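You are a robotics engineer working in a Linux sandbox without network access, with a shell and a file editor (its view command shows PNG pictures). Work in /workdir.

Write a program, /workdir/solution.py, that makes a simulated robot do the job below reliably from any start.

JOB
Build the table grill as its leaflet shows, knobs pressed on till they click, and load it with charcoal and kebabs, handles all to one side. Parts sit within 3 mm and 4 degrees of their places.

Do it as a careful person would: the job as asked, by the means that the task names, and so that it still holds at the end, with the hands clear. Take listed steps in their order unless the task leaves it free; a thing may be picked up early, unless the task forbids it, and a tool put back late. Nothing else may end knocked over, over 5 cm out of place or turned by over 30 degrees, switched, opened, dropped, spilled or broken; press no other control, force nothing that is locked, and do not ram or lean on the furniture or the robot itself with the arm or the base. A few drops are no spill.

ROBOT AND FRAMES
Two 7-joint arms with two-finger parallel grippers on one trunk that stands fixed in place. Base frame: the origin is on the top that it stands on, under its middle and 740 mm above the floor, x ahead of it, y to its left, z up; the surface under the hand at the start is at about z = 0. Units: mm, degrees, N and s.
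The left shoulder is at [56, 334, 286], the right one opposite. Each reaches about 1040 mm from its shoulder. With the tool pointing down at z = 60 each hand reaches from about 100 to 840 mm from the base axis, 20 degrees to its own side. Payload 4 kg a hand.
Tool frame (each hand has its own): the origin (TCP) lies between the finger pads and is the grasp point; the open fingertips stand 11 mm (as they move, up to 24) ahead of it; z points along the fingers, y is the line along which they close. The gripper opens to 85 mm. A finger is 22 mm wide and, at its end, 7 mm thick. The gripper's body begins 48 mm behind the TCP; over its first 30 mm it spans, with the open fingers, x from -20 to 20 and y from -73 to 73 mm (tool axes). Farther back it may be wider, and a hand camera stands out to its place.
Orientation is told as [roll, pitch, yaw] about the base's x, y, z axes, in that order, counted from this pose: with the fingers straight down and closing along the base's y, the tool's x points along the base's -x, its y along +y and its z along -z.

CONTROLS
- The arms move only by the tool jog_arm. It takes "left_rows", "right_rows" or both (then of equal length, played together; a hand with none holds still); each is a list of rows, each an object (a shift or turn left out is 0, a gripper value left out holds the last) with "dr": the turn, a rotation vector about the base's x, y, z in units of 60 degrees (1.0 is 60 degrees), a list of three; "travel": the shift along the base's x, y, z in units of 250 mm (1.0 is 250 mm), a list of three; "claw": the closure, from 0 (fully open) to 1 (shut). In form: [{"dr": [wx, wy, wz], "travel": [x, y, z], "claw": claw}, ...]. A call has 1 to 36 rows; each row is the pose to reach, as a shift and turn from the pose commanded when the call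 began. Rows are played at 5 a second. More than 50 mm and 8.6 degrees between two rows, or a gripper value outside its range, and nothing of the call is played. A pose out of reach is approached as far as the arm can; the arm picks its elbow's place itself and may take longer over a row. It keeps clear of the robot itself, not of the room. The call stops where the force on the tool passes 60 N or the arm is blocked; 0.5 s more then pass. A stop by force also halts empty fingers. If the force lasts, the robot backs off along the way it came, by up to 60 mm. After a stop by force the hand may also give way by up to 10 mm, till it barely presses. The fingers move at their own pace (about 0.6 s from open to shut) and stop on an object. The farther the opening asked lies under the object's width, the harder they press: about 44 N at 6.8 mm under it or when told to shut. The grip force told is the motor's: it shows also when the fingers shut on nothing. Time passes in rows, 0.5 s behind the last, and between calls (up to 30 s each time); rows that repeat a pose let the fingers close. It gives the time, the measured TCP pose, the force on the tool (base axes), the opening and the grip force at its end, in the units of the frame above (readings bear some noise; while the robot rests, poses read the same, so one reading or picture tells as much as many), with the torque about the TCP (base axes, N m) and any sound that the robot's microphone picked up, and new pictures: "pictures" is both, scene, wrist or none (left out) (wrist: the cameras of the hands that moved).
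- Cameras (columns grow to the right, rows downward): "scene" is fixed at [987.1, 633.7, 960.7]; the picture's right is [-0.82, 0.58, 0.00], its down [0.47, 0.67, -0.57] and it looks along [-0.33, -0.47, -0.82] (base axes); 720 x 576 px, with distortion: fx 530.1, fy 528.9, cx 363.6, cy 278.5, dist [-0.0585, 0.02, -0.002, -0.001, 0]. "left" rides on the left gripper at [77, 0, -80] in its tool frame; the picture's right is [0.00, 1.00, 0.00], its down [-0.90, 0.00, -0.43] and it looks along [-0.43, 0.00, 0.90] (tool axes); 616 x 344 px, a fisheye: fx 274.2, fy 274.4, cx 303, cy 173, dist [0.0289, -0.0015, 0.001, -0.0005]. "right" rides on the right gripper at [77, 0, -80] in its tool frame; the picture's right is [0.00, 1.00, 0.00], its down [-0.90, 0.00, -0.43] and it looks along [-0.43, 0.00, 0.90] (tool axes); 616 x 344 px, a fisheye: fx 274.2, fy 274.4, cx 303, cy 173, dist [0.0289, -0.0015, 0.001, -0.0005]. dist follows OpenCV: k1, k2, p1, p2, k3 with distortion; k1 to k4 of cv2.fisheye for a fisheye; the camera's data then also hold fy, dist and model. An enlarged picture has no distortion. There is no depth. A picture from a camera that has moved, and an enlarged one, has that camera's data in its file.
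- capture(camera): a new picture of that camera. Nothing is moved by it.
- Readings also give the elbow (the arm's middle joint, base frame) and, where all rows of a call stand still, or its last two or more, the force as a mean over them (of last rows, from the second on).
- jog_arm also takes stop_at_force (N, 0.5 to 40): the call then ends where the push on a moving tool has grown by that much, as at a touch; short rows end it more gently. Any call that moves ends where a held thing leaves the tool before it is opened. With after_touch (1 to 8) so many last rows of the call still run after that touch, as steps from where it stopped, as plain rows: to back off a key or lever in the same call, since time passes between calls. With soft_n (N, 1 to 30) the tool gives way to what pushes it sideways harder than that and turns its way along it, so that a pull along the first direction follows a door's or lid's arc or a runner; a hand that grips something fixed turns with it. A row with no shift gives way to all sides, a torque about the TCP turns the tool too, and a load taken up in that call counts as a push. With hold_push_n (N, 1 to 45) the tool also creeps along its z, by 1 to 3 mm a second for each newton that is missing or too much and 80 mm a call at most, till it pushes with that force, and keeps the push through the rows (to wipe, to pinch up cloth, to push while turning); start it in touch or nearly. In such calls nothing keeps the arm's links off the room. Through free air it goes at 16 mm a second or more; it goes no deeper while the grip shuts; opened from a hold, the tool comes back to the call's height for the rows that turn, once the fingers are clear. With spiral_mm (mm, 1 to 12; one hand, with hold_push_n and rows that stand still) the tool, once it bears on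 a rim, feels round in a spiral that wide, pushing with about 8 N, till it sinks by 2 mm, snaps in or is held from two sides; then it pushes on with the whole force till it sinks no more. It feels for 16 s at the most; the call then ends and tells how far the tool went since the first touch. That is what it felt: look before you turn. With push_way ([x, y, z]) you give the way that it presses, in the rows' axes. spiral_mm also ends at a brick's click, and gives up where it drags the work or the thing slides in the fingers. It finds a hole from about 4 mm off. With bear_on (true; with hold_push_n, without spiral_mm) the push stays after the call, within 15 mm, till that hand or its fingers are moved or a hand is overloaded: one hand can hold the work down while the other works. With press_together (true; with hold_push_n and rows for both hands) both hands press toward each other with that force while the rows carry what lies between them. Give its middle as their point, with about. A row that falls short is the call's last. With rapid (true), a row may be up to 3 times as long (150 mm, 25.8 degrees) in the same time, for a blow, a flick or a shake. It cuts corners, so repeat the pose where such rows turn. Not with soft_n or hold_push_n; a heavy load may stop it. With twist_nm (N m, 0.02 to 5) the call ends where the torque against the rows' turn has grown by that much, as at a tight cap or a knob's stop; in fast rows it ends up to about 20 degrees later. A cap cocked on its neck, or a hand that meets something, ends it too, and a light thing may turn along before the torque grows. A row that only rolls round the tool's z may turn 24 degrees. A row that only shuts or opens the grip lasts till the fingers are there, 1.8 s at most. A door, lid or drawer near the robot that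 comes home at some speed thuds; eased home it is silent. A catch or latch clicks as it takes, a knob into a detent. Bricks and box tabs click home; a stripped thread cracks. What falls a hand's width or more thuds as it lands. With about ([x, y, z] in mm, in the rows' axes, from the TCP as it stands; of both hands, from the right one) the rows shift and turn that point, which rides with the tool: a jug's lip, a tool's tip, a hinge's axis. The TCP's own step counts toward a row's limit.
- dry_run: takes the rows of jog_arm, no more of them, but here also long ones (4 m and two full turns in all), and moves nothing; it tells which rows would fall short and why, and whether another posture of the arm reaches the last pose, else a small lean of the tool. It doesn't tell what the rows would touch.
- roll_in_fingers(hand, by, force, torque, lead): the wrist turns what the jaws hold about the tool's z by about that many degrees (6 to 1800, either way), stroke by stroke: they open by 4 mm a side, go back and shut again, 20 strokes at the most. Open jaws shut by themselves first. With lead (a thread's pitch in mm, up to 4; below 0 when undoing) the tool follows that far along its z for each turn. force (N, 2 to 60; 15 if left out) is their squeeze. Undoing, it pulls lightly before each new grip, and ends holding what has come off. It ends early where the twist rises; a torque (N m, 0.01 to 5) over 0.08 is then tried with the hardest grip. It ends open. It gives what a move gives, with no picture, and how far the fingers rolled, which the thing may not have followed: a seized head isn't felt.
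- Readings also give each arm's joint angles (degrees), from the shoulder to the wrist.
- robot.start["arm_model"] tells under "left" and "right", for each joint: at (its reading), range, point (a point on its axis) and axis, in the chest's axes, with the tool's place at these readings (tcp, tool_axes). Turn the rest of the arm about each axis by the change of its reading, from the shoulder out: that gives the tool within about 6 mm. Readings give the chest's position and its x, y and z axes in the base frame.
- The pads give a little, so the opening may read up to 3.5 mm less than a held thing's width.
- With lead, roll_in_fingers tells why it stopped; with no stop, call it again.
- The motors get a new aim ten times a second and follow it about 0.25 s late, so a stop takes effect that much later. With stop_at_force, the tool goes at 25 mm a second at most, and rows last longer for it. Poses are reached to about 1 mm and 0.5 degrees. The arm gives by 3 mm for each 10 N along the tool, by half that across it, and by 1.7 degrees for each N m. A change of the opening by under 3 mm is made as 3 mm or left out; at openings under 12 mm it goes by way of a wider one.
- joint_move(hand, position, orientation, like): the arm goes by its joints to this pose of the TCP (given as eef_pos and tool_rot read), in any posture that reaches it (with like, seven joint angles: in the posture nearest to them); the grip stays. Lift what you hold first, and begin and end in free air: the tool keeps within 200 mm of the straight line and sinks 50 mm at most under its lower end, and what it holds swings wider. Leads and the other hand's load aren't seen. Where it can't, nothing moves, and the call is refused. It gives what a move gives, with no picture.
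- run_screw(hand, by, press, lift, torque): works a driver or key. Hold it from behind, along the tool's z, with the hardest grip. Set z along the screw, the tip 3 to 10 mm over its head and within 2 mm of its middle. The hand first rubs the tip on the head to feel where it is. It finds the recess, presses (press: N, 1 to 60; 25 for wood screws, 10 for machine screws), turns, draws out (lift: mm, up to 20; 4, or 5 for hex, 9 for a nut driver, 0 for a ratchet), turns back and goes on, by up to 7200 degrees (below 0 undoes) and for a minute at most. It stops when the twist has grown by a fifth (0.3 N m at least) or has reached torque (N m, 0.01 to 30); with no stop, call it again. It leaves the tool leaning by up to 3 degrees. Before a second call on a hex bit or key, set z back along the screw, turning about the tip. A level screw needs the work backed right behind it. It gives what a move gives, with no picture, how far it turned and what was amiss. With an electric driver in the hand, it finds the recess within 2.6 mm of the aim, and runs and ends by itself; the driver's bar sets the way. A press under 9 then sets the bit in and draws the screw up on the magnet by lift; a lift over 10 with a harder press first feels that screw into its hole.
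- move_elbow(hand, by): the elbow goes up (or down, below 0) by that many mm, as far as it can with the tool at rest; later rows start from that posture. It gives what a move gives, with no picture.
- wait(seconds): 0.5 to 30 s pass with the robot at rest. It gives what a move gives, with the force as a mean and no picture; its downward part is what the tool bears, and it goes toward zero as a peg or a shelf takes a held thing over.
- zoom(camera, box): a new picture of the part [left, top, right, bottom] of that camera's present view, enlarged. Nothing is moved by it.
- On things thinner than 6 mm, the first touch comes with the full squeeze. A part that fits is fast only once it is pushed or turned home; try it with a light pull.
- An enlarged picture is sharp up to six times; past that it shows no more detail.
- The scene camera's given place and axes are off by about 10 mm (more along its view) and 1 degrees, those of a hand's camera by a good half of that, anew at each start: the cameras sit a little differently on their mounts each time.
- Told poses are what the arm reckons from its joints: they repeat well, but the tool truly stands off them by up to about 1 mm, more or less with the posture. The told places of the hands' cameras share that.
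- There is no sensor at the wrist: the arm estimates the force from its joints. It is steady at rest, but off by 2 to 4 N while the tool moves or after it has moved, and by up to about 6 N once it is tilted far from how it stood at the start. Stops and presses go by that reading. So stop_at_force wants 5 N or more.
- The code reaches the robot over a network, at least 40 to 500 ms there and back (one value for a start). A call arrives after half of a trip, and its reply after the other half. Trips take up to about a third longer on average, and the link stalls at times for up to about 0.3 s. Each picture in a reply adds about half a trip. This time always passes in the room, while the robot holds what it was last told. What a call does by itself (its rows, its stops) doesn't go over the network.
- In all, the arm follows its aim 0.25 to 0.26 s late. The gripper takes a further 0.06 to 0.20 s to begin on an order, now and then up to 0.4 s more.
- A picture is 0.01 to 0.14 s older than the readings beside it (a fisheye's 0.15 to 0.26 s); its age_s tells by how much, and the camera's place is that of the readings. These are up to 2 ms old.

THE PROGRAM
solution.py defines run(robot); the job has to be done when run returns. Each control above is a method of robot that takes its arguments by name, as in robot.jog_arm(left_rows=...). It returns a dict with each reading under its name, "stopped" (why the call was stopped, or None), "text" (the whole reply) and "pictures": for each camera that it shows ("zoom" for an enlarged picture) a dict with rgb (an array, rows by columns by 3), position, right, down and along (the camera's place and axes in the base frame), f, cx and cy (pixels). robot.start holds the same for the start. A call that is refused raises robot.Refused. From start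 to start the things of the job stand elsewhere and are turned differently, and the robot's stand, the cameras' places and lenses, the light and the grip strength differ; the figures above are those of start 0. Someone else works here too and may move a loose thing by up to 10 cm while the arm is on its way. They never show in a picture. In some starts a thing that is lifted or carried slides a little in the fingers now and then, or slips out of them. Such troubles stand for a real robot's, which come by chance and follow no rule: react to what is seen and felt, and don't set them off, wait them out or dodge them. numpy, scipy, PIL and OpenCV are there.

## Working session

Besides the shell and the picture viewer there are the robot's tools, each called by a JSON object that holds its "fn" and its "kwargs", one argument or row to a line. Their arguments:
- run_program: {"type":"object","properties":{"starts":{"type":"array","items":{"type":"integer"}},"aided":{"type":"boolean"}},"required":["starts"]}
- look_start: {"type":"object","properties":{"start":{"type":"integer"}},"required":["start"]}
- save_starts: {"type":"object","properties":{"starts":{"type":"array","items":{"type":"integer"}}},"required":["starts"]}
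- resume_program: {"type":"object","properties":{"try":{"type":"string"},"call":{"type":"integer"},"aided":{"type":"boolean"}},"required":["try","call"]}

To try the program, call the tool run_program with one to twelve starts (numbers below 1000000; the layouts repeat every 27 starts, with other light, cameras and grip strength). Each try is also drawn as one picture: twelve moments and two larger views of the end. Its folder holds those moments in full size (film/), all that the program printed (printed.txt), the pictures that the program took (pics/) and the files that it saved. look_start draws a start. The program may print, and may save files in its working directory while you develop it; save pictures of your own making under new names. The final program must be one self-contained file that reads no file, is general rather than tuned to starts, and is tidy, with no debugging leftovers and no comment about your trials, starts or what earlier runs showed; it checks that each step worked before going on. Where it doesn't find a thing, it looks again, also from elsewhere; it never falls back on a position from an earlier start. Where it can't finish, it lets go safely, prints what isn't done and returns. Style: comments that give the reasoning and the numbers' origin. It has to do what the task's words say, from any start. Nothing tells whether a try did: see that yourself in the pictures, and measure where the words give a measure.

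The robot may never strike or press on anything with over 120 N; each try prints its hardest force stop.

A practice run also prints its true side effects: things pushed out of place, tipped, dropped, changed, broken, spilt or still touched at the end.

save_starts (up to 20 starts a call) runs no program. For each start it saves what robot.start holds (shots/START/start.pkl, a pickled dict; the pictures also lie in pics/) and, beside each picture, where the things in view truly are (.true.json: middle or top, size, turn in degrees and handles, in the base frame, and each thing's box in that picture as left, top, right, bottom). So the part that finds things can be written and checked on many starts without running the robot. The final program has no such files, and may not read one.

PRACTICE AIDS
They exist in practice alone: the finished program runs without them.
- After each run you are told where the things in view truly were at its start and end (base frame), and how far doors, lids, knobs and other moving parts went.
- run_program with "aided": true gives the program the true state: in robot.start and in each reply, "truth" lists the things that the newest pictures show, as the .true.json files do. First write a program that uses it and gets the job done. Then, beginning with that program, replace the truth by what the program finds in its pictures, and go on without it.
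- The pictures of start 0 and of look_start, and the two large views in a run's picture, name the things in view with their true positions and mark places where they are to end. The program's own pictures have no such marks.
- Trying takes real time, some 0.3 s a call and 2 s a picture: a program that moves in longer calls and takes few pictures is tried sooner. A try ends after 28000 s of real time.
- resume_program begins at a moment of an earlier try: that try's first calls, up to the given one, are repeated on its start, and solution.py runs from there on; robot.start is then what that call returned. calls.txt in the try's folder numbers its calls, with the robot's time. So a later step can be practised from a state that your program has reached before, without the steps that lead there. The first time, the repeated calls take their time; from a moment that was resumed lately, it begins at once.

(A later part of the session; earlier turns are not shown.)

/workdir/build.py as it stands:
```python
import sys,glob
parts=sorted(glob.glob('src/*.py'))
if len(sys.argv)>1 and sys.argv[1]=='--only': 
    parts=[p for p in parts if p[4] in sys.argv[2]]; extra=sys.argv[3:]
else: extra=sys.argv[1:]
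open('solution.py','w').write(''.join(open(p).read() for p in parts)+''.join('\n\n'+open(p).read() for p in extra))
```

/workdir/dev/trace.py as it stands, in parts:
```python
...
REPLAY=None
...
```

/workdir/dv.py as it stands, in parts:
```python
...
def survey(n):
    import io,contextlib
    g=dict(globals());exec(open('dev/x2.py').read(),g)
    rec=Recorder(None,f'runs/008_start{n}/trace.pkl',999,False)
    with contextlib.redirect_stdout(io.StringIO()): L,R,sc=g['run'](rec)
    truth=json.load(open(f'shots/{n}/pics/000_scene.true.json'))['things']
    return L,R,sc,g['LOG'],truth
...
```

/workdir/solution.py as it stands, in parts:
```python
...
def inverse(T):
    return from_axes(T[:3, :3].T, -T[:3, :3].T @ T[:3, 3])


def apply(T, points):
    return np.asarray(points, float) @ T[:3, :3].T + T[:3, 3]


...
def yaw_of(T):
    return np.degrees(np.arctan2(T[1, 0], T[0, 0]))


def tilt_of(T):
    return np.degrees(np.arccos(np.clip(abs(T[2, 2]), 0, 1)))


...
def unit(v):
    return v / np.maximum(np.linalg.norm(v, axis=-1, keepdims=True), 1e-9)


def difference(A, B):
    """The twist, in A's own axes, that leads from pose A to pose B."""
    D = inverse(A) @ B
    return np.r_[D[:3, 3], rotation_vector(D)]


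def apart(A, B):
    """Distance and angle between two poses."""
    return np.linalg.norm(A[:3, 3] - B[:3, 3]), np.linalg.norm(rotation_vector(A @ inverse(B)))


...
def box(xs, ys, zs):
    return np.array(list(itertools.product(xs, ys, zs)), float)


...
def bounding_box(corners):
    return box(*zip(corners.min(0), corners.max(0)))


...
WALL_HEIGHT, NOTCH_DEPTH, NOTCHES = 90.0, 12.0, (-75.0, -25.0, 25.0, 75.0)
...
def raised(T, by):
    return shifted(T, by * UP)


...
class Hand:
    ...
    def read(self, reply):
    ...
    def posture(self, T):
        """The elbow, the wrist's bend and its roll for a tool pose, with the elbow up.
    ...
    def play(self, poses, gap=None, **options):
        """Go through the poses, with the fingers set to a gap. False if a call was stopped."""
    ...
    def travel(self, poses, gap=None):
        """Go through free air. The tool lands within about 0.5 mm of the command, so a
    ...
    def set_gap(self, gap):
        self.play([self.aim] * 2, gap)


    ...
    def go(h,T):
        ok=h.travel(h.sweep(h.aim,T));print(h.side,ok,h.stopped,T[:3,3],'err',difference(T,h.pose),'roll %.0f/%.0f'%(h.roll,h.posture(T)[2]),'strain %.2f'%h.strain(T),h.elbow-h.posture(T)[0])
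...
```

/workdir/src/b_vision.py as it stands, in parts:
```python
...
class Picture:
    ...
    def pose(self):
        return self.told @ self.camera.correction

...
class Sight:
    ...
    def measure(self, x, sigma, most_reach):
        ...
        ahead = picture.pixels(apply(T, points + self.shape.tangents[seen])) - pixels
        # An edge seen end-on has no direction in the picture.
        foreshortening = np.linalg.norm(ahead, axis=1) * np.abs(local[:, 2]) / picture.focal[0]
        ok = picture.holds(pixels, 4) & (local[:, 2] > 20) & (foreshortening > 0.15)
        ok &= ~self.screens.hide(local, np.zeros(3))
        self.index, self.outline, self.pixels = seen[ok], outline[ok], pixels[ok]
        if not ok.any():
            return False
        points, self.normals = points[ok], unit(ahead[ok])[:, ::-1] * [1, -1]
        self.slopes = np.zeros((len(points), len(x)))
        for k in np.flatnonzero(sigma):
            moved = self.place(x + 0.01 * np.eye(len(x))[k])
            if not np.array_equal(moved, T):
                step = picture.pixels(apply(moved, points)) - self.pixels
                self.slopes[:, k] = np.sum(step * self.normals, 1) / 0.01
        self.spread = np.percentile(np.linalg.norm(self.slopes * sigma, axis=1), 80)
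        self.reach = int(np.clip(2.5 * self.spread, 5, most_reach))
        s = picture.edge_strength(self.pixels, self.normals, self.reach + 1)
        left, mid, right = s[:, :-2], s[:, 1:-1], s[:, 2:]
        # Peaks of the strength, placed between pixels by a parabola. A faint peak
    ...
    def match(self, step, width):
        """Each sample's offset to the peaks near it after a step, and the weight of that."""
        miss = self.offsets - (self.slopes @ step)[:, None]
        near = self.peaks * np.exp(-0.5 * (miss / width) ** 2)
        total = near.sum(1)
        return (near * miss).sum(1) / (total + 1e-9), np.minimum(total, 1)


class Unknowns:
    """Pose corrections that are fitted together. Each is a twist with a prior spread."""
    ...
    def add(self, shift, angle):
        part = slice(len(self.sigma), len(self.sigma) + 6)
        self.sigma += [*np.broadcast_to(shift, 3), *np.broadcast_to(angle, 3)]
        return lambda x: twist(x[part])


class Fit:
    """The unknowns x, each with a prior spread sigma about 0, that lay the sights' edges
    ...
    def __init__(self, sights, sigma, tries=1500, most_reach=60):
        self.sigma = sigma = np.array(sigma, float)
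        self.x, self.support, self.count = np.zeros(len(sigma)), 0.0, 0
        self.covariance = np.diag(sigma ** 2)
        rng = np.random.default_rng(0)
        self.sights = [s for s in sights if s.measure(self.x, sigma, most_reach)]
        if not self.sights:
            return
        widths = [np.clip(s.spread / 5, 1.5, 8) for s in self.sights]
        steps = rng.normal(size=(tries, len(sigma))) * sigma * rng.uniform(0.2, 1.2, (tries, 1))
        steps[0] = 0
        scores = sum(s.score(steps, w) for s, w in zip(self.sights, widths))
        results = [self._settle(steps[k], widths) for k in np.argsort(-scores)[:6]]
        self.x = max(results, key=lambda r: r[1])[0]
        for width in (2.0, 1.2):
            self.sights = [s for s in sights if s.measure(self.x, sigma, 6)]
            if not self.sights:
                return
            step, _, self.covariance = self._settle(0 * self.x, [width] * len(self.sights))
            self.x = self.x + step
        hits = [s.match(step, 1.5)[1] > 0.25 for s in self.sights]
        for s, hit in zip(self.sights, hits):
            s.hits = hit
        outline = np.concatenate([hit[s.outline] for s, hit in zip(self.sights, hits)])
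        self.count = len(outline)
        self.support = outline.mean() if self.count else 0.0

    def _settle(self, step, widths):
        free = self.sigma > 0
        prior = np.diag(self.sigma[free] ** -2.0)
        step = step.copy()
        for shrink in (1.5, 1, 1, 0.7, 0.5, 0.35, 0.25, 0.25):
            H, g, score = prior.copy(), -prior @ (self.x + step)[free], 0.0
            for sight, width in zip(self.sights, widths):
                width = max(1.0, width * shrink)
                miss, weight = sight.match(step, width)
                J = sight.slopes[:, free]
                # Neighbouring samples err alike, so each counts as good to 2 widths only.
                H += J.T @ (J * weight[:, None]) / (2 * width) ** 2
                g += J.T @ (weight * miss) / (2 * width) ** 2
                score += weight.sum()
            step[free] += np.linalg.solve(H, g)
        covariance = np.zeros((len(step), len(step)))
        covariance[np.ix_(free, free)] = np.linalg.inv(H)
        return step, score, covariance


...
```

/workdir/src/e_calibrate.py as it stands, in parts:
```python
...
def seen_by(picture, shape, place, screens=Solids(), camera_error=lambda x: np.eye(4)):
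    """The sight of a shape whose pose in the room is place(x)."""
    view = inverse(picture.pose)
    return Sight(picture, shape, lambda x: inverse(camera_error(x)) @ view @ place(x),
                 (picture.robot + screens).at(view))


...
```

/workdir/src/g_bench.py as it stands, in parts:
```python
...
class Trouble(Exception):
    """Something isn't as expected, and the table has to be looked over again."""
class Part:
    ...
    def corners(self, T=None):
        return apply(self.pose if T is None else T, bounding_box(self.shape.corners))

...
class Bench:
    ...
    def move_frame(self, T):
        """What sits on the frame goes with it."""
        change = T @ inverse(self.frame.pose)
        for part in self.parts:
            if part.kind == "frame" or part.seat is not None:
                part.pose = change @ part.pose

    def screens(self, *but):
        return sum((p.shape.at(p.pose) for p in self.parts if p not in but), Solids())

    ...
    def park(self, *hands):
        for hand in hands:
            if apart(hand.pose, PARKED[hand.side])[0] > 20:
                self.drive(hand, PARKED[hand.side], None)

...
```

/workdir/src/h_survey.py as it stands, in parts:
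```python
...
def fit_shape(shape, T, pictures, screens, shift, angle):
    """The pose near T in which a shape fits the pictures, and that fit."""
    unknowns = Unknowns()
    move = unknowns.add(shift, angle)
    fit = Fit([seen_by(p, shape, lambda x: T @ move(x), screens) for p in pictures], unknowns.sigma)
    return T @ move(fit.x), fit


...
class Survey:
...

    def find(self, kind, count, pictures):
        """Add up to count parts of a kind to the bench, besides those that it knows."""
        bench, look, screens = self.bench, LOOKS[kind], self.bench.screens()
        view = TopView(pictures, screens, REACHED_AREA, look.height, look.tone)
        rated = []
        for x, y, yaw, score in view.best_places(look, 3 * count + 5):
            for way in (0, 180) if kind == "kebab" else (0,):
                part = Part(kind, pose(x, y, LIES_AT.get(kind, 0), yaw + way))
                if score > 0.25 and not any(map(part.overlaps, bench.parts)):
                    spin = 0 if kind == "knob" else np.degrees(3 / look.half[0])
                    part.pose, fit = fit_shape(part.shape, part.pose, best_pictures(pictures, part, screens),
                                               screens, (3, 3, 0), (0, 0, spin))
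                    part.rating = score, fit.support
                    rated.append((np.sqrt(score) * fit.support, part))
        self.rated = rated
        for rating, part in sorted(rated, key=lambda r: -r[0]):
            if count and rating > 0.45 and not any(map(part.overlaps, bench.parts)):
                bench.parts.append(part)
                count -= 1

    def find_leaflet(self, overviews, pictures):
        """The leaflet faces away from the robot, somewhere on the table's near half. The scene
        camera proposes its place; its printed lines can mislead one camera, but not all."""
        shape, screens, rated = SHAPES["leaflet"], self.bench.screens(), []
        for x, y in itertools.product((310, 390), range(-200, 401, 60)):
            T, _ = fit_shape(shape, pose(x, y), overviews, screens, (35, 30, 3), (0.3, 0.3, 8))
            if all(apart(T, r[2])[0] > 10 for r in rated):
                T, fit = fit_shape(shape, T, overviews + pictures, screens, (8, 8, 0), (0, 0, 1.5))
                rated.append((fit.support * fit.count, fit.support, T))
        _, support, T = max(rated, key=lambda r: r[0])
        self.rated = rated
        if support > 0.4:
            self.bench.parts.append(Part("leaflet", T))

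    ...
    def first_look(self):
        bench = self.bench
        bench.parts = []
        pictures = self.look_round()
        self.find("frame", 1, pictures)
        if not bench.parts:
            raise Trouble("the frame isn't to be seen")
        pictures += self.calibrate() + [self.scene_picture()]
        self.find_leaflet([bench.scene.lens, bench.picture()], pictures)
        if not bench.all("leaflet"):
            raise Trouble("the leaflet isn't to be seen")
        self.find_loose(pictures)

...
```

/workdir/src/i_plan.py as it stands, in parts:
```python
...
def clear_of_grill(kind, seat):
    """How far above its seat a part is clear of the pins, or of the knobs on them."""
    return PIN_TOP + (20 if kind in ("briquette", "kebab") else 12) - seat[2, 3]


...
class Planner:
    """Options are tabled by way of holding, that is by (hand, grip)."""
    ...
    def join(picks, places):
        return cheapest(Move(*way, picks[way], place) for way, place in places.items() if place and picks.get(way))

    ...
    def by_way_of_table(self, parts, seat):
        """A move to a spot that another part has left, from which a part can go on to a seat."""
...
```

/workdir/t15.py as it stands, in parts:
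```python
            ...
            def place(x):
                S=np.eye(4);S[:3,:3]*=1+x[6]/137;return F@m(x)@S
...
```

```bash
cd /workdir && cat > src/j_job.py <<'E'


# ----------------------------------------------------------------------------
# The job.
# ----------------------------------------------------------------------------
SEATED = (2.6, 3.4)  # the job allows 3 mm and 4 degrees; the rest is for the measuring
TOUCH = 9.0  # N: well over the force reading's drift, and too little to harm anything


class Job:
    def __init__(self, robot):
        self.bench = Bench(robot)
        self.survey = Survey(self.bench)
        self.seats = dict(SEATS)

    def free_seats(self, kind):
        return [s for s in self.seats[kind] if not any(p.seat is s for p in self.bench.parts)]

    # --- measuring ---
    def measure(self, hand, part, place, shift, angle, pivot):
        """Fit a part and the frame together, in the hand's picture and the scene camera's.

        The part may be off by shift and angle about the pose pivot. Returns its pose,
        or None if it isn't there."""
        bench, frame = self.bench, self.bench.frame
        round_place = apply(frame.pose @ place, bounding_box(part.shape.corners) * [1, 1, 0])
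        round_place = np.vstack([round_place + d for d in box((-25, 25), (-25, 25), (0,))])
        pictures = [bench.picture(hand, np.r_[part.corners(), round_place]),
                    bench.picture(None, np.r_[part.corners(), frame.corners()])]
        # Seen from above, the walls hide most of the frame, and then stand in for it.
        marks = [frame] + [p for p in bench.parts if p.seat is not None and "wall" in p.kind
                           and part.kind in ("briquette", "kebab")]
        within = inverse(pivot) @ part.pose
        for spread in (1.0, 0.3):
            unknowns = Unknowns()
            frame_move = unknowns.add(np.array([2, 2, 0.6]) * spread, np.array([0.1, 0.1, 0.5]) * spread)
            part_move = unknowns.add(np.array(shift) * spread, np.array(angle) * spread)
            errors = [lambda x: np.eye(4), unknowns.add(1.5, 0)]
            sights = []
            for picture, error in zip(pictures, errors):
                sights.append(seen_by(picture, part.shape, lambda x: pivot @ part_move(x) @ within,
                                      bench.screens(part), error))
                sights += [seen_by(picture, mark.shape, lambda x, T=inverse(frame.pose) @ mark.pose:
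                                   frame.pose @ frame_move(x) @ T, bench.screens(mark), error) for mark in marks]
            fit = Fit(sights, unknowns.sigma, 3000)
            of_part = sights[::len(marks) + 1]
            if fit.support_of([s for s in sights if s not in of_part]) < 0.5:
                raise Trouble("the frame isn't where it was")
            if fit.support_of(of_part) < 0.5:
                return None
            bench.move_frame(frame.pose @ frame_move(fit.x))
            pivot = pivot @ part_move(fit.x)
            part.pose = pivot @ within
        return part.pose

    # --- picking ---
    def pick(self, hand, grip, part):
        bench = self.bench
        bench.go(hand, raised(part.pose @ grip.tool, HOVER), grip.opening)
        picture = bench.picture(hand, part.corners())
        spin = 0 if part.kind == "knob" else np.degrees(4 / LOOKS[part.kind].half[0])
        T, fit = fit_shape(part.shape, part.pose, [picture], bench.screens(part), (4, 4, 0), (0, 0, spin))
        if fit.support < 0.6:
            raise Trouble(f"a {part.kind} isn't where it was")
        part.pose = T
        at = part.pose @ grip.tool
        if not hand.play([raised(at, HOVER - 10), at, at], stop_at_force=TOUCH):
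            raise Trouble(f"the fingers met something over a {part.kind}")
        hand.set_gap(0)
        if not -5 < hand.gap - grip.width < 2.5:
            hand.set_gap(grip.opening)
            raise Trouble(f"the fingers missed a {part.kind}")
        if part.pose[2, 3] < 2:
            bench.vacated.append(part.pose[:2, 3])
        hand.load, hand.hold = part, inverse(grip.tool)

    # --- placing ---
    def let_go(self, hand, grip, rise):
        hand.load = None
        hand.set_gap(grip.parting)
        if not hand.travel([raised(hand.pose, rise)]):
            raise Trouble("the hand didn't come free")

    def set_aside(self, hand, grip, place):
        part, at = hand.load, place @ inverse(hand.hold)
        self.bench.go(hand, raised(at, HOVER))
        hand.play([raised(at, -1)], stop_at_force=TOUCH)
        self.let_go(hand, grip, HOVER)
        part.pose = place

    def lower_onto_seat(self, hand, place, rise):
        """Aim a held part at its place and lower it. False if it stops short."""
        bench, part = self.bench, hand.load
        bench.go(hand, raised(bench.frame.pose @ place @ inverse(hand.hold), rise))
        # The pads fix a part across them; along them it can slide and swivel.
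        if self.measure(hand, part, place, (3, 0.4, 3), (1.0, 4, 0.7), hand.pose) is None:
            raise Trouble(f"a {part.kind} is no longer in the fingers as it was")
        hand.hold = inverse(hand.pose) @ part.pose
        at = bench.frame.pose @ place @ inverse(hand.hold)
        hand.travel([raised(at, rise - 5)])
        hand.play([raised(at, -1.5)] * 2, stop_at_force=TOUCH)
        return hand.pose[2, 3] - at[2, 3] < 3

    def press_home(self, hand):
        """Press a knob till it clicks; that takes about 30 N, and up to 45."""
        for push in (38, 45):
            hand.play([hand.aim] * 8, hold_push_n=push, push_way=[0, 0, -1])
            if "snap" in hand.heard:
                return True
        return False

    def seat(self, hand, grip, seat, place):
        bench, part = self.bench, hand.load
        rise = clear_of_grill(part.kind, seat)
        if not any(self.lower_onto_seat(hand, place, rise) for _ in range(5)):
            raise Trouble(f"a {part.kind} doesn't go into its place")
        if part.kind == "knob" and not self.press_home(hand):
            raise Trouble("a knob doesn't click")
        self.let_go(hand, grip, HOVER)
        part.pose = bench.frame.pose @ place
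        spin = 0 if part.kind == "knob" else 2
        if self.measure(hand, part, place, (1.5, 1.5, 1), (1.5, 1, spin), part.pose) is None:
            raise Trouble(f"a {part.kind} isn't in its place")
        if np.all(np.less(apart(part.pose, bench.frame.pose @ place), SEATED)):
            part.seat = seat

    # --- the steps ---
    def choose_handle_side(self):
        """The handles may point to either side; take the one that the arms manage better."""
        planner, kebabs = Planner(self.bench, "kebab"), self.bench.all("kebab")
        self.seats["kebab"] = min(([seat @ pose(yaw=yaw) for seat in SEATS["kebab"]] for yaw in (0, 180)),
                                  key=lambda seats: sum(m.cost if m else 20 for m in planner.direct(kebabs, seats)))

    def next_move(self, kind):
        loose = [p for p in self.bench.all(kind) if p.seat is None]
        if not loose:
            raise Trouble(f"a {kind} isn't to be seen")
        if kind == "kebab" and len(self.free_seats(kind)) == len(NOTCHES):
            self.choose_handle_side()
        planner, seats = Planner(self.bench, kind), self.free_seats(kind)
        # The hardest seat gets the first choice of parts.
        move = max(filter(None, planner.direct(loose, seats)), key=lambda m: m.cost, default=None)
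        direct = move is not None
        move = move or planner.by_way_of_table(loose, seats[0])
        if move is None:
            raise Trouble(f"no hand can bring a {kind} to its place")
        part = move.pick.item
        part.pose = part.pose @ move.pick.turned
        self.pick(move.hand, move.grip, part)
        if direct:
            self.seat(move.hand, move.grip, move.place.item, move.place.item @ move.place.turned)
        else:
            self.set_aside(move.hand, move.grip, move.place.item @ move.place.turned)

    def work(self):
        self.survey.first_look()
        for kind in SEATS:
            for _ in range(12):
                if self.free_seats(kind):
                    self.next_move(kind)
        self.bench.park(*self.bench.hands)


def run(robot):
    Job(robot).work()
E
python - <<'E'
s=open('/workdir/src/b_vision.py').read()
a=s.index("        hits = [s.match(step");b=s.index("    def _settle")
s=s[:a]+'''        for sight in self.sights:
            sight.hits = sight.match(step, 1.5)[1] > 0.25
        self.count = sum(s.outline.sum() for s in self.sights)
        self.support = self.support_of(self.sights)

    def support_of(self, sights):
        """The share of these sights' outline samples that lie on an edge."""
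        hits = [s.hits[s.outline] for s in sights if s in self.sights]
        return sum(h.sum() for h in hits) / max(sum(map(len, hits)), 1)

'''+s[b:]
open('/workdir/src/b_vision.py','w').write(s)
E
cat > dev/log.py <<'E'
# ---- development only: logs what the program does ----
import time as _t
_L=open('dev.log','w') if __name__!='dv' else None
def _log(*a):
    n=globals().get('REC');s='%4d %6.1f '%(n.n,n.last.get('t',0)) if n else ''
    print(s,*a,file=_L,flush=True)
_FITS=[]
def _wrap(cls,name,before=None,after=None):
    f=getattr(cls,name)
    def g(*a,**k):
        if before: before(*a,**k)
        try: r=f(*a,**k)
        except Trouble as e:
            if not hasattr(e,'told'): e.told=1;_log('TROUBLE in',name,e);_shot('trouble')
            raise
        if after: after(r,*a,**k)
        return r
    setattr(cls,name,g)
def _p(T): return '[%.1f %.1f %.1f | %.1f %.1f]'%(*T[:3,3],yaw_of(T),tilt_of(T))
def _f(v): return '['+' '.join('%.1f'%x for x in v)+']'
def _shot(tag):
    if not _FITS or not _FITS[-1].sights: return
    out={}
    for s in _FITS[-1].sights:
        im=out.setdefault(id(s.picture),(255*(np.clip(s.picture.smooth[:,:,::-1],0,255)/255.)**.7).astype(np.uint8).copy())
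        for p,h in zip(s.pixels,getattr(s,'hits',np.zeros(len(s.pixels)))): cv2.circle(im,tuple(np.round(p*16).astype(int)),16,(0,255,0) if h else (0,0,255),-1,cv2.LINE_AA,4)
    ims=list(out.values())[:3];H=max(i.shape[0] for i in ims)
    import os;os.makedirs('fits',exist_ok=True)
    cv2.imwrite('fits/%04d_%s.jpg'%(REC.n,tag),np.hstack([np.pad(i,((0,H-i.shape[0]),(0,0),(0,0))) for i in ims]))
_wrap(Fit,'__init__',after=lambda r,s,*a,**k:(_FITS.clear(),_FITS.append(s)))
def _sup(): return ' '.join('%.2f/%d'%(_FITS[-1].support_of([s]),s.outline.sum()) for s in _FITS[-1].sights)
def _play(r,h,poses,gap=None,**o):
    if o or not r or h.heard or len(poses)==2 and gap is not None:
        _log('   play',h.side[0],o and list(o.values()),'stop=%s'%str(h.stopped)[:70] if not r else '',h.heard,'err',_f(h.pose[:3,3]-poses[-1][:3,3]),'F',_f(h.force),'M',_f(np.array(REC.last[h.side+'_ft_torque'])*10),'gap',h.gap)
_wrap(Hand,'play',after=_play)
_wrap(Hand,'keep_elbow_up',before=lambda h:(abs(h.elbow-h.posture(h.pose)[0]).max()>70 or h.elbow[1]<-370) and _log('   elbow',h.side,_f(h.elbow),_f(h.elbow-h.posture(h.pose)[0])))
_wrap(Bench,'drive',after=lambda r,b,h,T,g:apart(h.pose,T)[0]>2 and _log('   drive missed',_f(h.pose[:3,3]-T[:3,3])))
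_wrap(Survey,'find',after=lambda r,s,k,c,p,*a:_log('find',k,' '.join(('+' if q in s.bench.parts else '')+'%.2f/%.2f'%q.rating+(_f([*q.pose[:3,3],yaw_of(q.pose)]) if q in s.bench.parts else '') for _,q in sorted(s.rated,key=lambda r:-r[0])[:c+1])))
_wrap(Survey,'find_leaflet',after=lambda r,s,*a:_log('leaflet',[_p(p.pose) for p in s.bench.all('leaflet')]))
_wrap(Survey,'calibrate',after=lambda r,s:_log('calibrated',_p(s.bench.frame.pose),[_f(difference(np.eye(4),c.correction)) for c in [h.camera for h in s.bench.hands]+[s.bench.scene]]))
_S={}
def _b4pick(j,h,g,p): _S['T']=p.pose.copy();_log('PICK',p.kind,h.side,_p(p.pose),'lean %.0f'%tilt_of(g.tool),'w',g.width,'cpu %.0f'%_t.process_time())
_wrap(Job,'pick',_b4pick,lambda r,j,h,g,p:(_log('   picked; moved',_f(difference(_S['T'],p.pose)),_sup()),_shot('pick')))
def _b4m(j,h,p,*a): _S['T']=p.pose.copy();_S['F']=j.bench.frame.pose.copy();_S['piv']=a[3].copy()
def _am(r,j,h,p,place,*a):
    F=j.bench.frame.pose
    _log('   measure',('in hand '+_f(difference(_S['piv'],p.pose@inverse(_S['T'])@_S['piv']))+' F '+_f(h.force)) if h.load else 'SEATED '+_f(difference(F@place,p.pose)),'frame',_f(difference(_S['F'],F)[[0,1,2,5]]),_sup(),'LOST' if r is None else '');_shot('held' if h.load else 'seated')
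_wrap(Job,'measure',_b4m,_am)
_wrap(Job,'next_move');_wrap(Survey,'first_look')
_wrap(Job,'set_aside',lambda j,h,g,p:_log('   aside',_p(p)))
_wrap(Job,'seat',lambda j,h,g,s,p:_log('   to',_p(p)))
E
python build.py dev/log.py dev/trace.py && python -c "import ast;ast.parse(open('solution.py').read())" && wc solution.py
```

```text
 1540  8883 74840 solution.py
```

{"fn": "run_program", "kwargs": {
  "starts": [0]
}}

```text
start 0: the program crashed; ended at 0 s after 0 calls; force stops 0; side effects: none; picture: runs/009_start0/film.png
truly, at the start (base frame, mm): black grill frame middle [524.0, 100.0, 60.0], turned 94.0 degrees; steel ash pan middle [761.0, -270.0, 10.0], turned 88.0 degrees; iron coal grate middle [460.0, 417.0, 13.0], turned 78.0 degrees; long grill wall middle [547.0, -181.0, 55.0], turned 106.0 degrees; short grill wall middle [628.0, -158.0, 55.0], turned 106.0 degrees; long grill wall middle [507.0, -192.0, 55.0], turned 106.0 degrees; short grill wall middle [588.0, -170.0, 55.0], turned 106.0 degrees; charcoal briquette middle [805.0, -66.0, 14.0], turned -49.0 degrees; charcoal briquette middle [724.0, -65.0, 14.0], turned -52.0 degrees; charcoal briquette middle [781.0, 94.0, 14.0], turned -36.0 degrees; charcoal briquette middle [662.0, 40.0, 14.0], turned -80.0 degrees; charcoal briquette middle [800.0, 182.0, 14.0], turned -27.0 degrees; seekh kebab middle [699.0, 337.0, 16.0], turned 86.0 degrees; seekh kebab middle [702.0, 393.0, 16.0], turned 86.0 degrees; seekh kebab middle [706.0, 449.0, 16.0], turned 86.0 degrees; seekh kebab middle [710.0, 505.0, 16.0], turned 86.0 degrees
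truly, at the end (base frame, mm): black grill frame middle [524.0, 100.0, 60.0], turned 94.0 degrees; steel ash pan middle [761.0, -270.0, 10.0], turned 88.0 degrees; iron coal grate middle [460.0, 417.0, 13.0], turned 78.0 degrees; long grill wall middle [547.0, -181.0, 55.0], turned 106.0 degrees; short grill wall middle [628.0, -158.0, 55.0], turned 106.0 degrees; long grill wall middle [507.0, -192.0, 55.0], turned 106.0 degrees; short grill wall middle [588.0, -170.0, 55.0], turned 106.0 degrees; charcoal briquette middle [805.0, -66.0, 14.0], turned -49.0 degrees; charcoal briquette middle [724.0, -65.0, 14.0], turned -52.0 degrees; charcoal briquette middle [781.0, 94.0, 14.0], turned -36.0 degrees; charcoal briquette middle [662.0, 40.0, 14.0], turned -80.0 degrees; charcoal briquette middle [800.0, 182.0, 14.0], turned -27.0 degrees; seekh kebab middle [699.0, 337.0, 16.0], turned 86.0 degrees; seekh kebab middle [702.0, 393.0, 16.0], turned 86.0 degrees; seekh kebab middle [706.0, 449.0, 16.0], turned 86.0 degrees; seekh kebab middle [710.0, 505.0, 16.0], turned 86.0 degrees
real 0 s, cpu 0 s, 0 calls
Traceback (most recent call last):
  File "solution.py", line 1539, in run
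    try: _run(REC)
         ~~~~^^^^^
  File "solution.py", line 1439, in run
    Job(robot).work()
    ~~~~~~~~~~~~~~~^^
  File "solution.py", line 1430, in work
    self.survey.first_look()
    ~~~~~~~~~~~~~~~~~~~~~~^^
  File "solution.py", line 1453, in g
    try: r=f(*a,**k)
           ~^^^^^^^^
  File "solution.py", line 1103, in first_look
    pictures = self.look_round()
  File "solution.py", line 1038, in look_round
    bench.view(hand, np.array([*spot + aside, 20.0]), roll, 260)
    ~~~~~~~~~~^^^^^^^^^^^^^^^^^^^^^^^^^^^^^^^^^^^^^^^^^^^^^^^^^^
  File "solution.py", line 994, in view
    self.go(hand, hand.drawn_in(T), None if hand.load else FULL_GAP)
    ~~~~~~~^^^^^^^^^^^^^^^^^^^^^^^^^^^^^^^^^^^^^^^^^^^^^^^^^^^^^^^^^
  File "solution.py", line 974, in go
    self.park(self.other(hand))
    ~~~~~~~~~^^^^^^^^^^^^^^^^^^
  File "solution.py", line 980, in park
    self.drive(hand, PARKED[hand.side], None)
    ~~~~~~~~~~^^^^^^^^^^^^^^^^^^^^^^^^^^^^^^^
  File "solution.py", line 1453, in g
    try: r=f(*a,**k)
           ~^^^^^^^^
  File "solution.py", line 983, in drive
    if not hand.travel(self.route(hand, end, hand.gap if gap is None else gap), gap):
                       ~~~~~~~~~~^^^^^^^^^^^^^^^^^^^^^^^^^^^^^^^^^^^^^^^^^^^^^
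  File "solution.py", line 965, in route
    best = clearance, [*rise, *across, *[down] * (height > end[2, 3] + 1), *sink[:-1], end]
                                        ~~~~~~~^~~~~~~~~~~~~~~~~~~~~~~~~~
TypeError: can't multiply sequence by non-int of type 'numpy.bool'
```

```bash
cd /workdir && sed -i 's/\*\[down\] \* (height > end\[2, 3\] + 1), /down, /' src/g_bench.py && python build.py dev/log.py dev/trace.py && cat > mock.py <<'E'
# runs solution.py offline against a recorded trace (replays as long as the calls agree)
import sys,os,runpy
run=os.path.abspath(sys.argv[1]);os.makedirs('/tmp/mock',exist_ok=True);sol=os.path.abspath('solution.py');os.chdir('/tmp/mock')
g={'__name__':'m'};exec(compile(open(sol).read(),sol,'exec'),g)
g['REC']=g['Recorder'](None,run+'/trace.pkl',int(sys.argv[2]) if len(sys.argv)>2 else 99999,False)
try: g['_run'](g['REC'])
except g['EndOfRecord'] as e: print('end of record',e)
E
python mock.py runs/009_start0; pip list 2>/dev/null | grep -i -E "flake|lint|ruff"
```

```text
end of record call 1: jog_arm {'right_rows': [{'travel': [0.0, 0.0, 0.0], 'dr': [-2.184711343127879e-17, -1.003766571318008e-16, 6.74376244791542e-18]}, {'travel': [0.0, 0.0, 0.0], 'dr': [-2.184711343127879e-17, -1.003766571318008
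```

{"fn": "run_program", "kwargs": {
  "starts": [0],
  "aided": true
}}

```text
start 0: the program crashed; ended at 112 s after 52 calls; force stops 0; side effects: none; picture: runs/010_start0/film.png
truly, at the start (base frame, mm): black grill frame middle [524.0, 100.0, 60.0], turned 94.0 degrees; steel ash pan middle [761.0, -270.0, 10.0], turned 88.0 degrees; iron coal grate middle [460.0, 417.0, 13.0], turned 78.0 degrees; long grill wall middle [547.0, -181.0, 55.0], turned 106.0 degrees; short grill wall middle [628.0, -158.0, 55.0], turned 106.0 degrees; long grill wall middle [507.0, -192.0, 55.0], turned 106.0 degrees; short grill wall middle [588.0, -170.0, 55.0], turned 106.0 degrees; charcoal briquette middle [805.0, -66.0, 14.0], turned -49.0 degrees; charcoal briquette middle [724.0, -65.0, 14.0], turned -52.0 degrees; charcoal briquette middle [781.0, 94.0, 14.0], turned -36.0 degrees; charcoal briquette middle [662.0, 40.0, 14.0], turned -80.0 degrees; charcoal briquette middle [800.0, 182.0, 14.0], turned -27.0 degrees; seekh kebab middle [699.0, 337.0, 16.0], turned 86.0 degrees; seekh kebab middle [702.0, 393.0, 16.0], turned 86.0 degrees; seekh kebab middle [706.0, 449.0, 16.0], turned 86.0 degrees; seekh kebab middle [710.0, 505.0, 16.0], turned 86.0 degrees
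truly, at the end (base frame, mm): black grill frame middle [524.0, 100.0, 60.0], turned 94.0 degrees; steel ash pan middle [761.0, -270.0, 10.0], turned 88.0 degrees; iron coal grate middle [460.0, 417.0, 13.0], turned 78.0 degrees; long grill wall middle [547.0, -181.0, 55.0], turned 106.0 degrees; short grill wall middle [628.0, -158.0, 55.0], turned 106.0 degrees; long grill wall middle [507.0, -192.0, 55.0], turned 106.0 degrees; short grill wall middle [588.0, -170.0, 55.0], turned 106.0 degrees; charcoal briquette middle [805.0, -66.0, 14.0], turned -49.0 degrees; charcoal briquette middle [724.0, -65.0, 14.0], turned -52.0 degrees; charcoal briquette middle [781.0, 94.0, 14.0], turned -36.0 degrees; charcoal briquette middle [662.0, 40.0, 14.0], turned -80.0 degrees; charcoal briquette middle [800.0, 182.0, 14.0], turned -27.0 degrees; seekh kebab middle [699.0, 337.0, 16.0], turned 86.0 degrees; seekh kebab middle [702.0, 393.0, 16.0], turned 86.0 degrees; seekh kebab middle [706.0, 449.0, 16.0], turned 86.0 degrees; seekh kebab middle [710.0, 505.0, 16.0], turned 86.0 degrees
real 153 s, cpu 27 s, 52 calls
Traceback (most recent call last):
  File "solution.py", line 1539, in run
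    try: _run(REC)
         ~~~~^^^^^
  File "solution.py", line 1439, in run
    Job(robot).work()
    ~~~~~~~~~~~~~~~^^
  File "solution.py", line 1434, in work
    self.next_move(kind)
    ~~~~~~~~~~~~~~^^^^^^
  File "solution.py", line 1453, in g
    try: r=f(*a,**k)
           ~^^^^^^^^
  File "solution.py", line 1423, in next_move
    self.pick(move.hand, move.grip, part)
    ~~~~~~~~~^^^^^^^^^^^^^^^^^^^^^^^^^^^^
  File "solution.py", line 1453, in g
    try: r=f(*a,**k)
           ~^^^^^^^^
  File "solution.py", line 1338, in pick
    raise Trouble(f"a {part.kind} isn't where it was")
<run_path>.Trouble: a pan isn't where it was
```

```bash
cd /workdir && cat runs/010_start0/dev.log; ls runs/010_start0/fits; cp runs/010_start0/fits/*trouble.jpg view/a.jpg
```

```text
   2    7.5     elbow left [172.0 448.1 674.0] [-4.8 98.0 -15.5]
  18    0.0  find frame +0.50/0.66[517.5 100.6 0.0 94.5] 0.31/0.31
  42   79.2     elbow left [221.0 162.0 637.0] [-27.0 -75.0 -13.5]
  48    0.0  calibrated [523.4 98.5 -0.6 | 94.2 0.0] ['[1.2 -3.1 3.2 0.2 0.4 -0.1]', '[-2.3 -0.8 -7.0 -0.7 -0.8 0.2]', '[-6.4 8.2 -9.2 0.2 0.0 -0.4]']
  50    0.0  leaflet ['[361.3 80.1 12.1 | -0.3 0.3]']
  50    0.0  find long wall +0.49/0.96[547.4 -180.5 10.0 105.6] +0.53/0.85[507.2 -192.0 10.0 105.2] 0.35/0.62
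  50    0.0  find short wall +0.54/0.98[586.7 -170.0 10.0 105.4] +0.57/0.87[627.1 -158.5 10.0 105.3] 0.25/0.54
  50    0.0  find grate +0.70/0.94[461.3 413.3 0.0 77.9] 0.50/0.83
  50    0.0  find pan +0.59/0.93[761.3 -265.5 0.0 87.9] 0.43/0.78
  50    0.0  find kebab +0.61/0.95[680.0 337.6 4.0 -3.9] +0.59/0.96[687.2 449.0 4.0 -3.9] +0.58/0.96[690.9 504.6 4.0 -3.7] +0.61/0.92[683.8 393.4 4.0 -3.8] 0.61/0.69
  50    0.0  find briquette +0.63/1.00[782.2 93.3 0.0 54.0] +0.65/0.97[663.7 39.9 0.0 9.3] +0.60/0.97[725.2 -64.9 0.0 38.1] +0.57/0.98[799.8 181.6 0.0 62.5] +0.54/0.98[805.3 -66.3 0.0 40.8]
  50    0.0  find knob +0.56/0.99[400.0 128.3 0.0 90.0] +0.53/1.00[750.6 261.2 0.0 60.0] +0.46/1.00[698.0 148.1 0.0 60.0] +0.41/1.00[705.2 97.6 0.0 30.0]
  50    0.0  PICK pan right [761.3 -265.5 0.0 | 87.9 0.0] lean 0 w 1.6 cpu 27
  52    0.0  TROUBLE in pick a pan isn't where it was
0052_trouble.jpg
```

View /workdir/view/a.jpg

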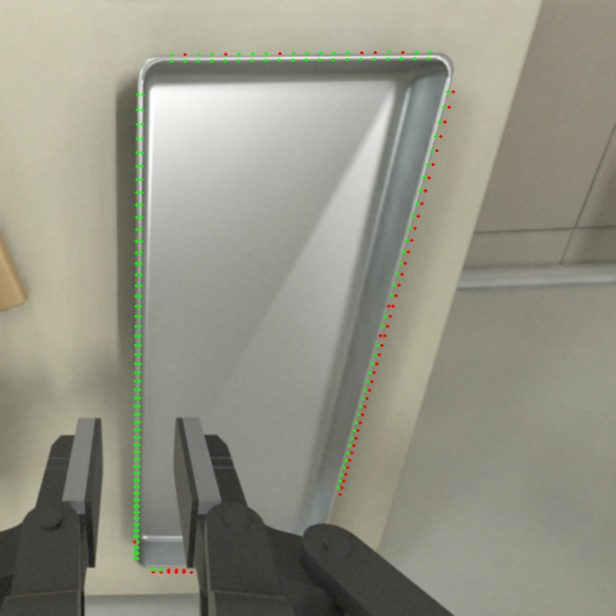

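```bash
cd /workdir && python - <<'E'
s=open('src/b_vision.py').read()
s=s.replace('''        points, self.normals = points[ok], unit(ahead[ok])[:, ::-1] * [1, -1]
''','''        points, self.normals = points[ok], unit(ahead[ok])[:, ::-1] * [1, -1]
        # The shapes are good to about 0.5 mm, and an edge is found to about a pixel.
        self.tolerance = np.hypot(1.3, 0.5 * picture.focal[0] / local[ok, 2:])
''').replace("sight.hits = sight.match(step, 1.5)[1] > 0.25","sight.hits = sight.match(step, sight.tolerance)[1] > 0.25")
open('src/b_vision.py','w').write(s)
s=open('src/h_survey.py').read()
s=s.replace("(35, 30, 3), (0.3, 0.3, 8))","(35, 30, 0), (0, 0, 8))").replace("def find(self, kind, count, pictures):","def find(self, kind, count, pictures, least=0.45):").replace("rating > 0.45","rating > least").replace('''        self.find("frame", 1, pictures)
''','''        self.find("frame", 1, pictures, least=0.3)  # the cameras aren't calibrated yet
''')
open('src/h_survey.py','w').write(s)
s=open('src/j_job.py').read()
s=s.replace("(4, 4, 0), (0, 0, spin))","(4, 4, 0.7), (0, 0, spin))").replace("        part.pose = T\n        at =","        part.pose = raised(T, part.pose[2, 3] - T[2, 3])\n        at =")
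open('src/j_job.py','w').write(s)
s=open('dev/log.py').read()
s=s.replace("s='%4d %6.1f '%(n.n,n.last.get('t',0))","s='%3d'%n.n").replace("_wrap(Survey,'find',after=lambda r,s,k,c,p,*a:","_wrap(Survey,'find',after=lambda r,s,k,c,p,*a,**kw:")
open('dev/log.py','w').write(s)
E
cat > resume.sh <<'E'
#!/bin/bash
# resume.sh RUN CALL : build a solution that replays the recorded calls, then goes on live
python build.py dev/log.py dev/trace.py && sed -i "s#^REPLAY=None#REPLAY=('/workdir/runs/$1/trace.pkl',$2)#" solution.py
E
chmod +x resume.sh; ./resume.sh 010_start0 52; python mock.py runs/010_start0; tail -3 /tmp/mock/dev.log; tail -3 runs/010_start0/calls.txt | cut -c1-150
```

```text
end of record call 53: jog_arm {'right_rows': [{'travel': [0.0008434339120299228, -0.01742495018084992, -0.039414450869319634], 'dr': [-2.004746587174827e-05, -0.0004995983772953615, -0.0041970816440992705]}, {'travel': [0.00084343
 50 find briquette +0.63/0.98[782.2 93.3 0.0 54.0] +0.65/0.95[663.7 39.9 0.0 9.3] +0.60/0.95[725.2 -64.9 0.0 38.1] +0.57/0.97[799.8 181.6 0.0 62.5] +0.54/0.97[805.3 -66.3 0.0 40.8]
 50 find knob +0.56/0.99[400.0 128.3 0.0 90.0] +0.53/1.00[750.6 261.2 0.0 60.0] +0.46/0.99[698.0 148.1 0.0 60.0] +0.41/0.99[705.2 97.6 0.0 30.0]
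 50 PICK pan right [761.3 -265.5 0.0 | 87.9 0.0] lean 0 w 1.6 cpu 35
50 88.1 s capture
51 112.2 s jog_arm
52 112.3 s zoom
```

{"fn": "resume_program", "kwargs": {
  "try": "010_start0",
  "call": 52,
  "aided": true
}}

```text
start 0: the program crashed; ended at 322 s after 92 calls; force stops 0; side effects: sigri frame is still touched; sigri knob is still touched; picture: runs/011_start0/film.png
truly, at the start (base frame, mm): black grill frame middle [524.0, 100.0, 60.0], turned 94.0 degrees; steel ash pan middle [761.0, -270.0, 10.0], turned 88.0 degrees; iron coal grate middle [460.0, 417.0, 13.0], turned 78.0 degrees; long grill wall middle [547.0, -181.0, 55.0], turned 106.0 degrees; short grill wall middle [628.0, -158.0, 55.0], turned 106.0 degrees; long grill wall middle [507.0, -192.0, 55.0], turned 106.0 degrees; short grill wall middle [588.0, -170.0, 55.0], turned 106.0 degrees; charcoal briquette middle [805.0, -66.0, 14.0], turned -49.0 degrees; charcoal briquette middle [724.0, -65.0, 14.0], turned -52.0 degrees; charcoal briquette middle [781.0, 94.0, 14.0], turned -36.0 degrees; charcoal briquette middle [662.0, 40.0, 14.0], turned -80.0 degrees; charcoal briquette middle [800.0, 182.0, 14.0], turned -27.0 degrees; seekh kebab middle [699.0, 337.0, 16.0], turned 86.0 degrees; seekh kebab middle [702.0, 393.0, 16.0], turned 86.0 degrees; seekh kebab middle [706.0, 449.0, 16.0], turned 86.0 degrees; seekh kebab middle [710.0, 505.0, 16.0], turned 86.0 degrees
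truly, at the end (base frame, mm): black grill frame middle [524.0, 100.0, 60.0], turned 94.0 degrees; steel ash pan middle [524.0, 100.0, 28.0], turned 94.0 degrees; iron coal grate middle [524.0, 101.0, 45.0], turned 95.0 degrees; long grill wall middle [459.0, 95.0, 63.0], turned 94.0 degrees; short grill wall middle [534.0, -25.0, 63.0], turned -176.0 degrees; long grill wall middle [589.0, 104.0, 63.0], turned 94.0 degrees; short grill wall middle [515.0, 224.0, 63.0], turned -176.0 degrees; charcoal briquette middle [805.0, -66.0, 14.0], turned -49.0 degrees; charcoal briquette middle [724.0, -65.0, 14.0], turned -52.0 degrees; charcoal briquette middle [781.0, 94.0, 14.0], turned -36.0 degrees; charcoal briquette middle [662.0, 40.0, 14.0], turned -80.0 degrees; charcoal briquette middle [800.0, 182.0, 14.0], turned -27.0 degrees; seekh kebab middle [699.0, 337.0, 16.0], turned 86.0 degrees; seekh kebab middle [702.0, 393.0, 16.0], turned 86.0 degrees; seekh kebab middle [706.0, 449.0, 16.0], turned 86.0 degrees; seekh kebab middle [710.0, 505.0, 16.0], turned 86.0 degrees
real 367 s, cpu 39 s, 144 calls
Traceback (most recent call last):
  File "solution.py", line 1541, in run
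    try: _run(REC)
         ~~~~^^^^^
  File "solution.py", line 1441, in run
    Job(robot).work()
    ~~~~~~~~~~~~~~~^^
  File "solution.py", line 1436, in work
    self.next_move(kind)
    ~~~~~~~~~~~~~~^^^^^^
  File "solution.py", line 1455, in g
    try: r=f(*a,**k)
           ~^^^^^^^^
  File "solution.py", line 1427, in next_move
    self.seat(move.hand, move.grip, move.place.item, move.place.item @ move.place.turned)
    ~~~~~~~~~^^^^^^^^^^^^^^^^^^^^^^^^^^^^^^^^^^^^^^^^^^^^^^^^^^^^^^^^^^^^^^^^^^^^^^^^^^^^
  File "solution.py", line 1455, in g
    try: r=f(*a,**k)
           ~^^^^^^^^
  File "solution.py", line 1394, in seat
    raise Trouble("a knob doesn't click")
<run_path>.Trouble: a knob doesn't click
```

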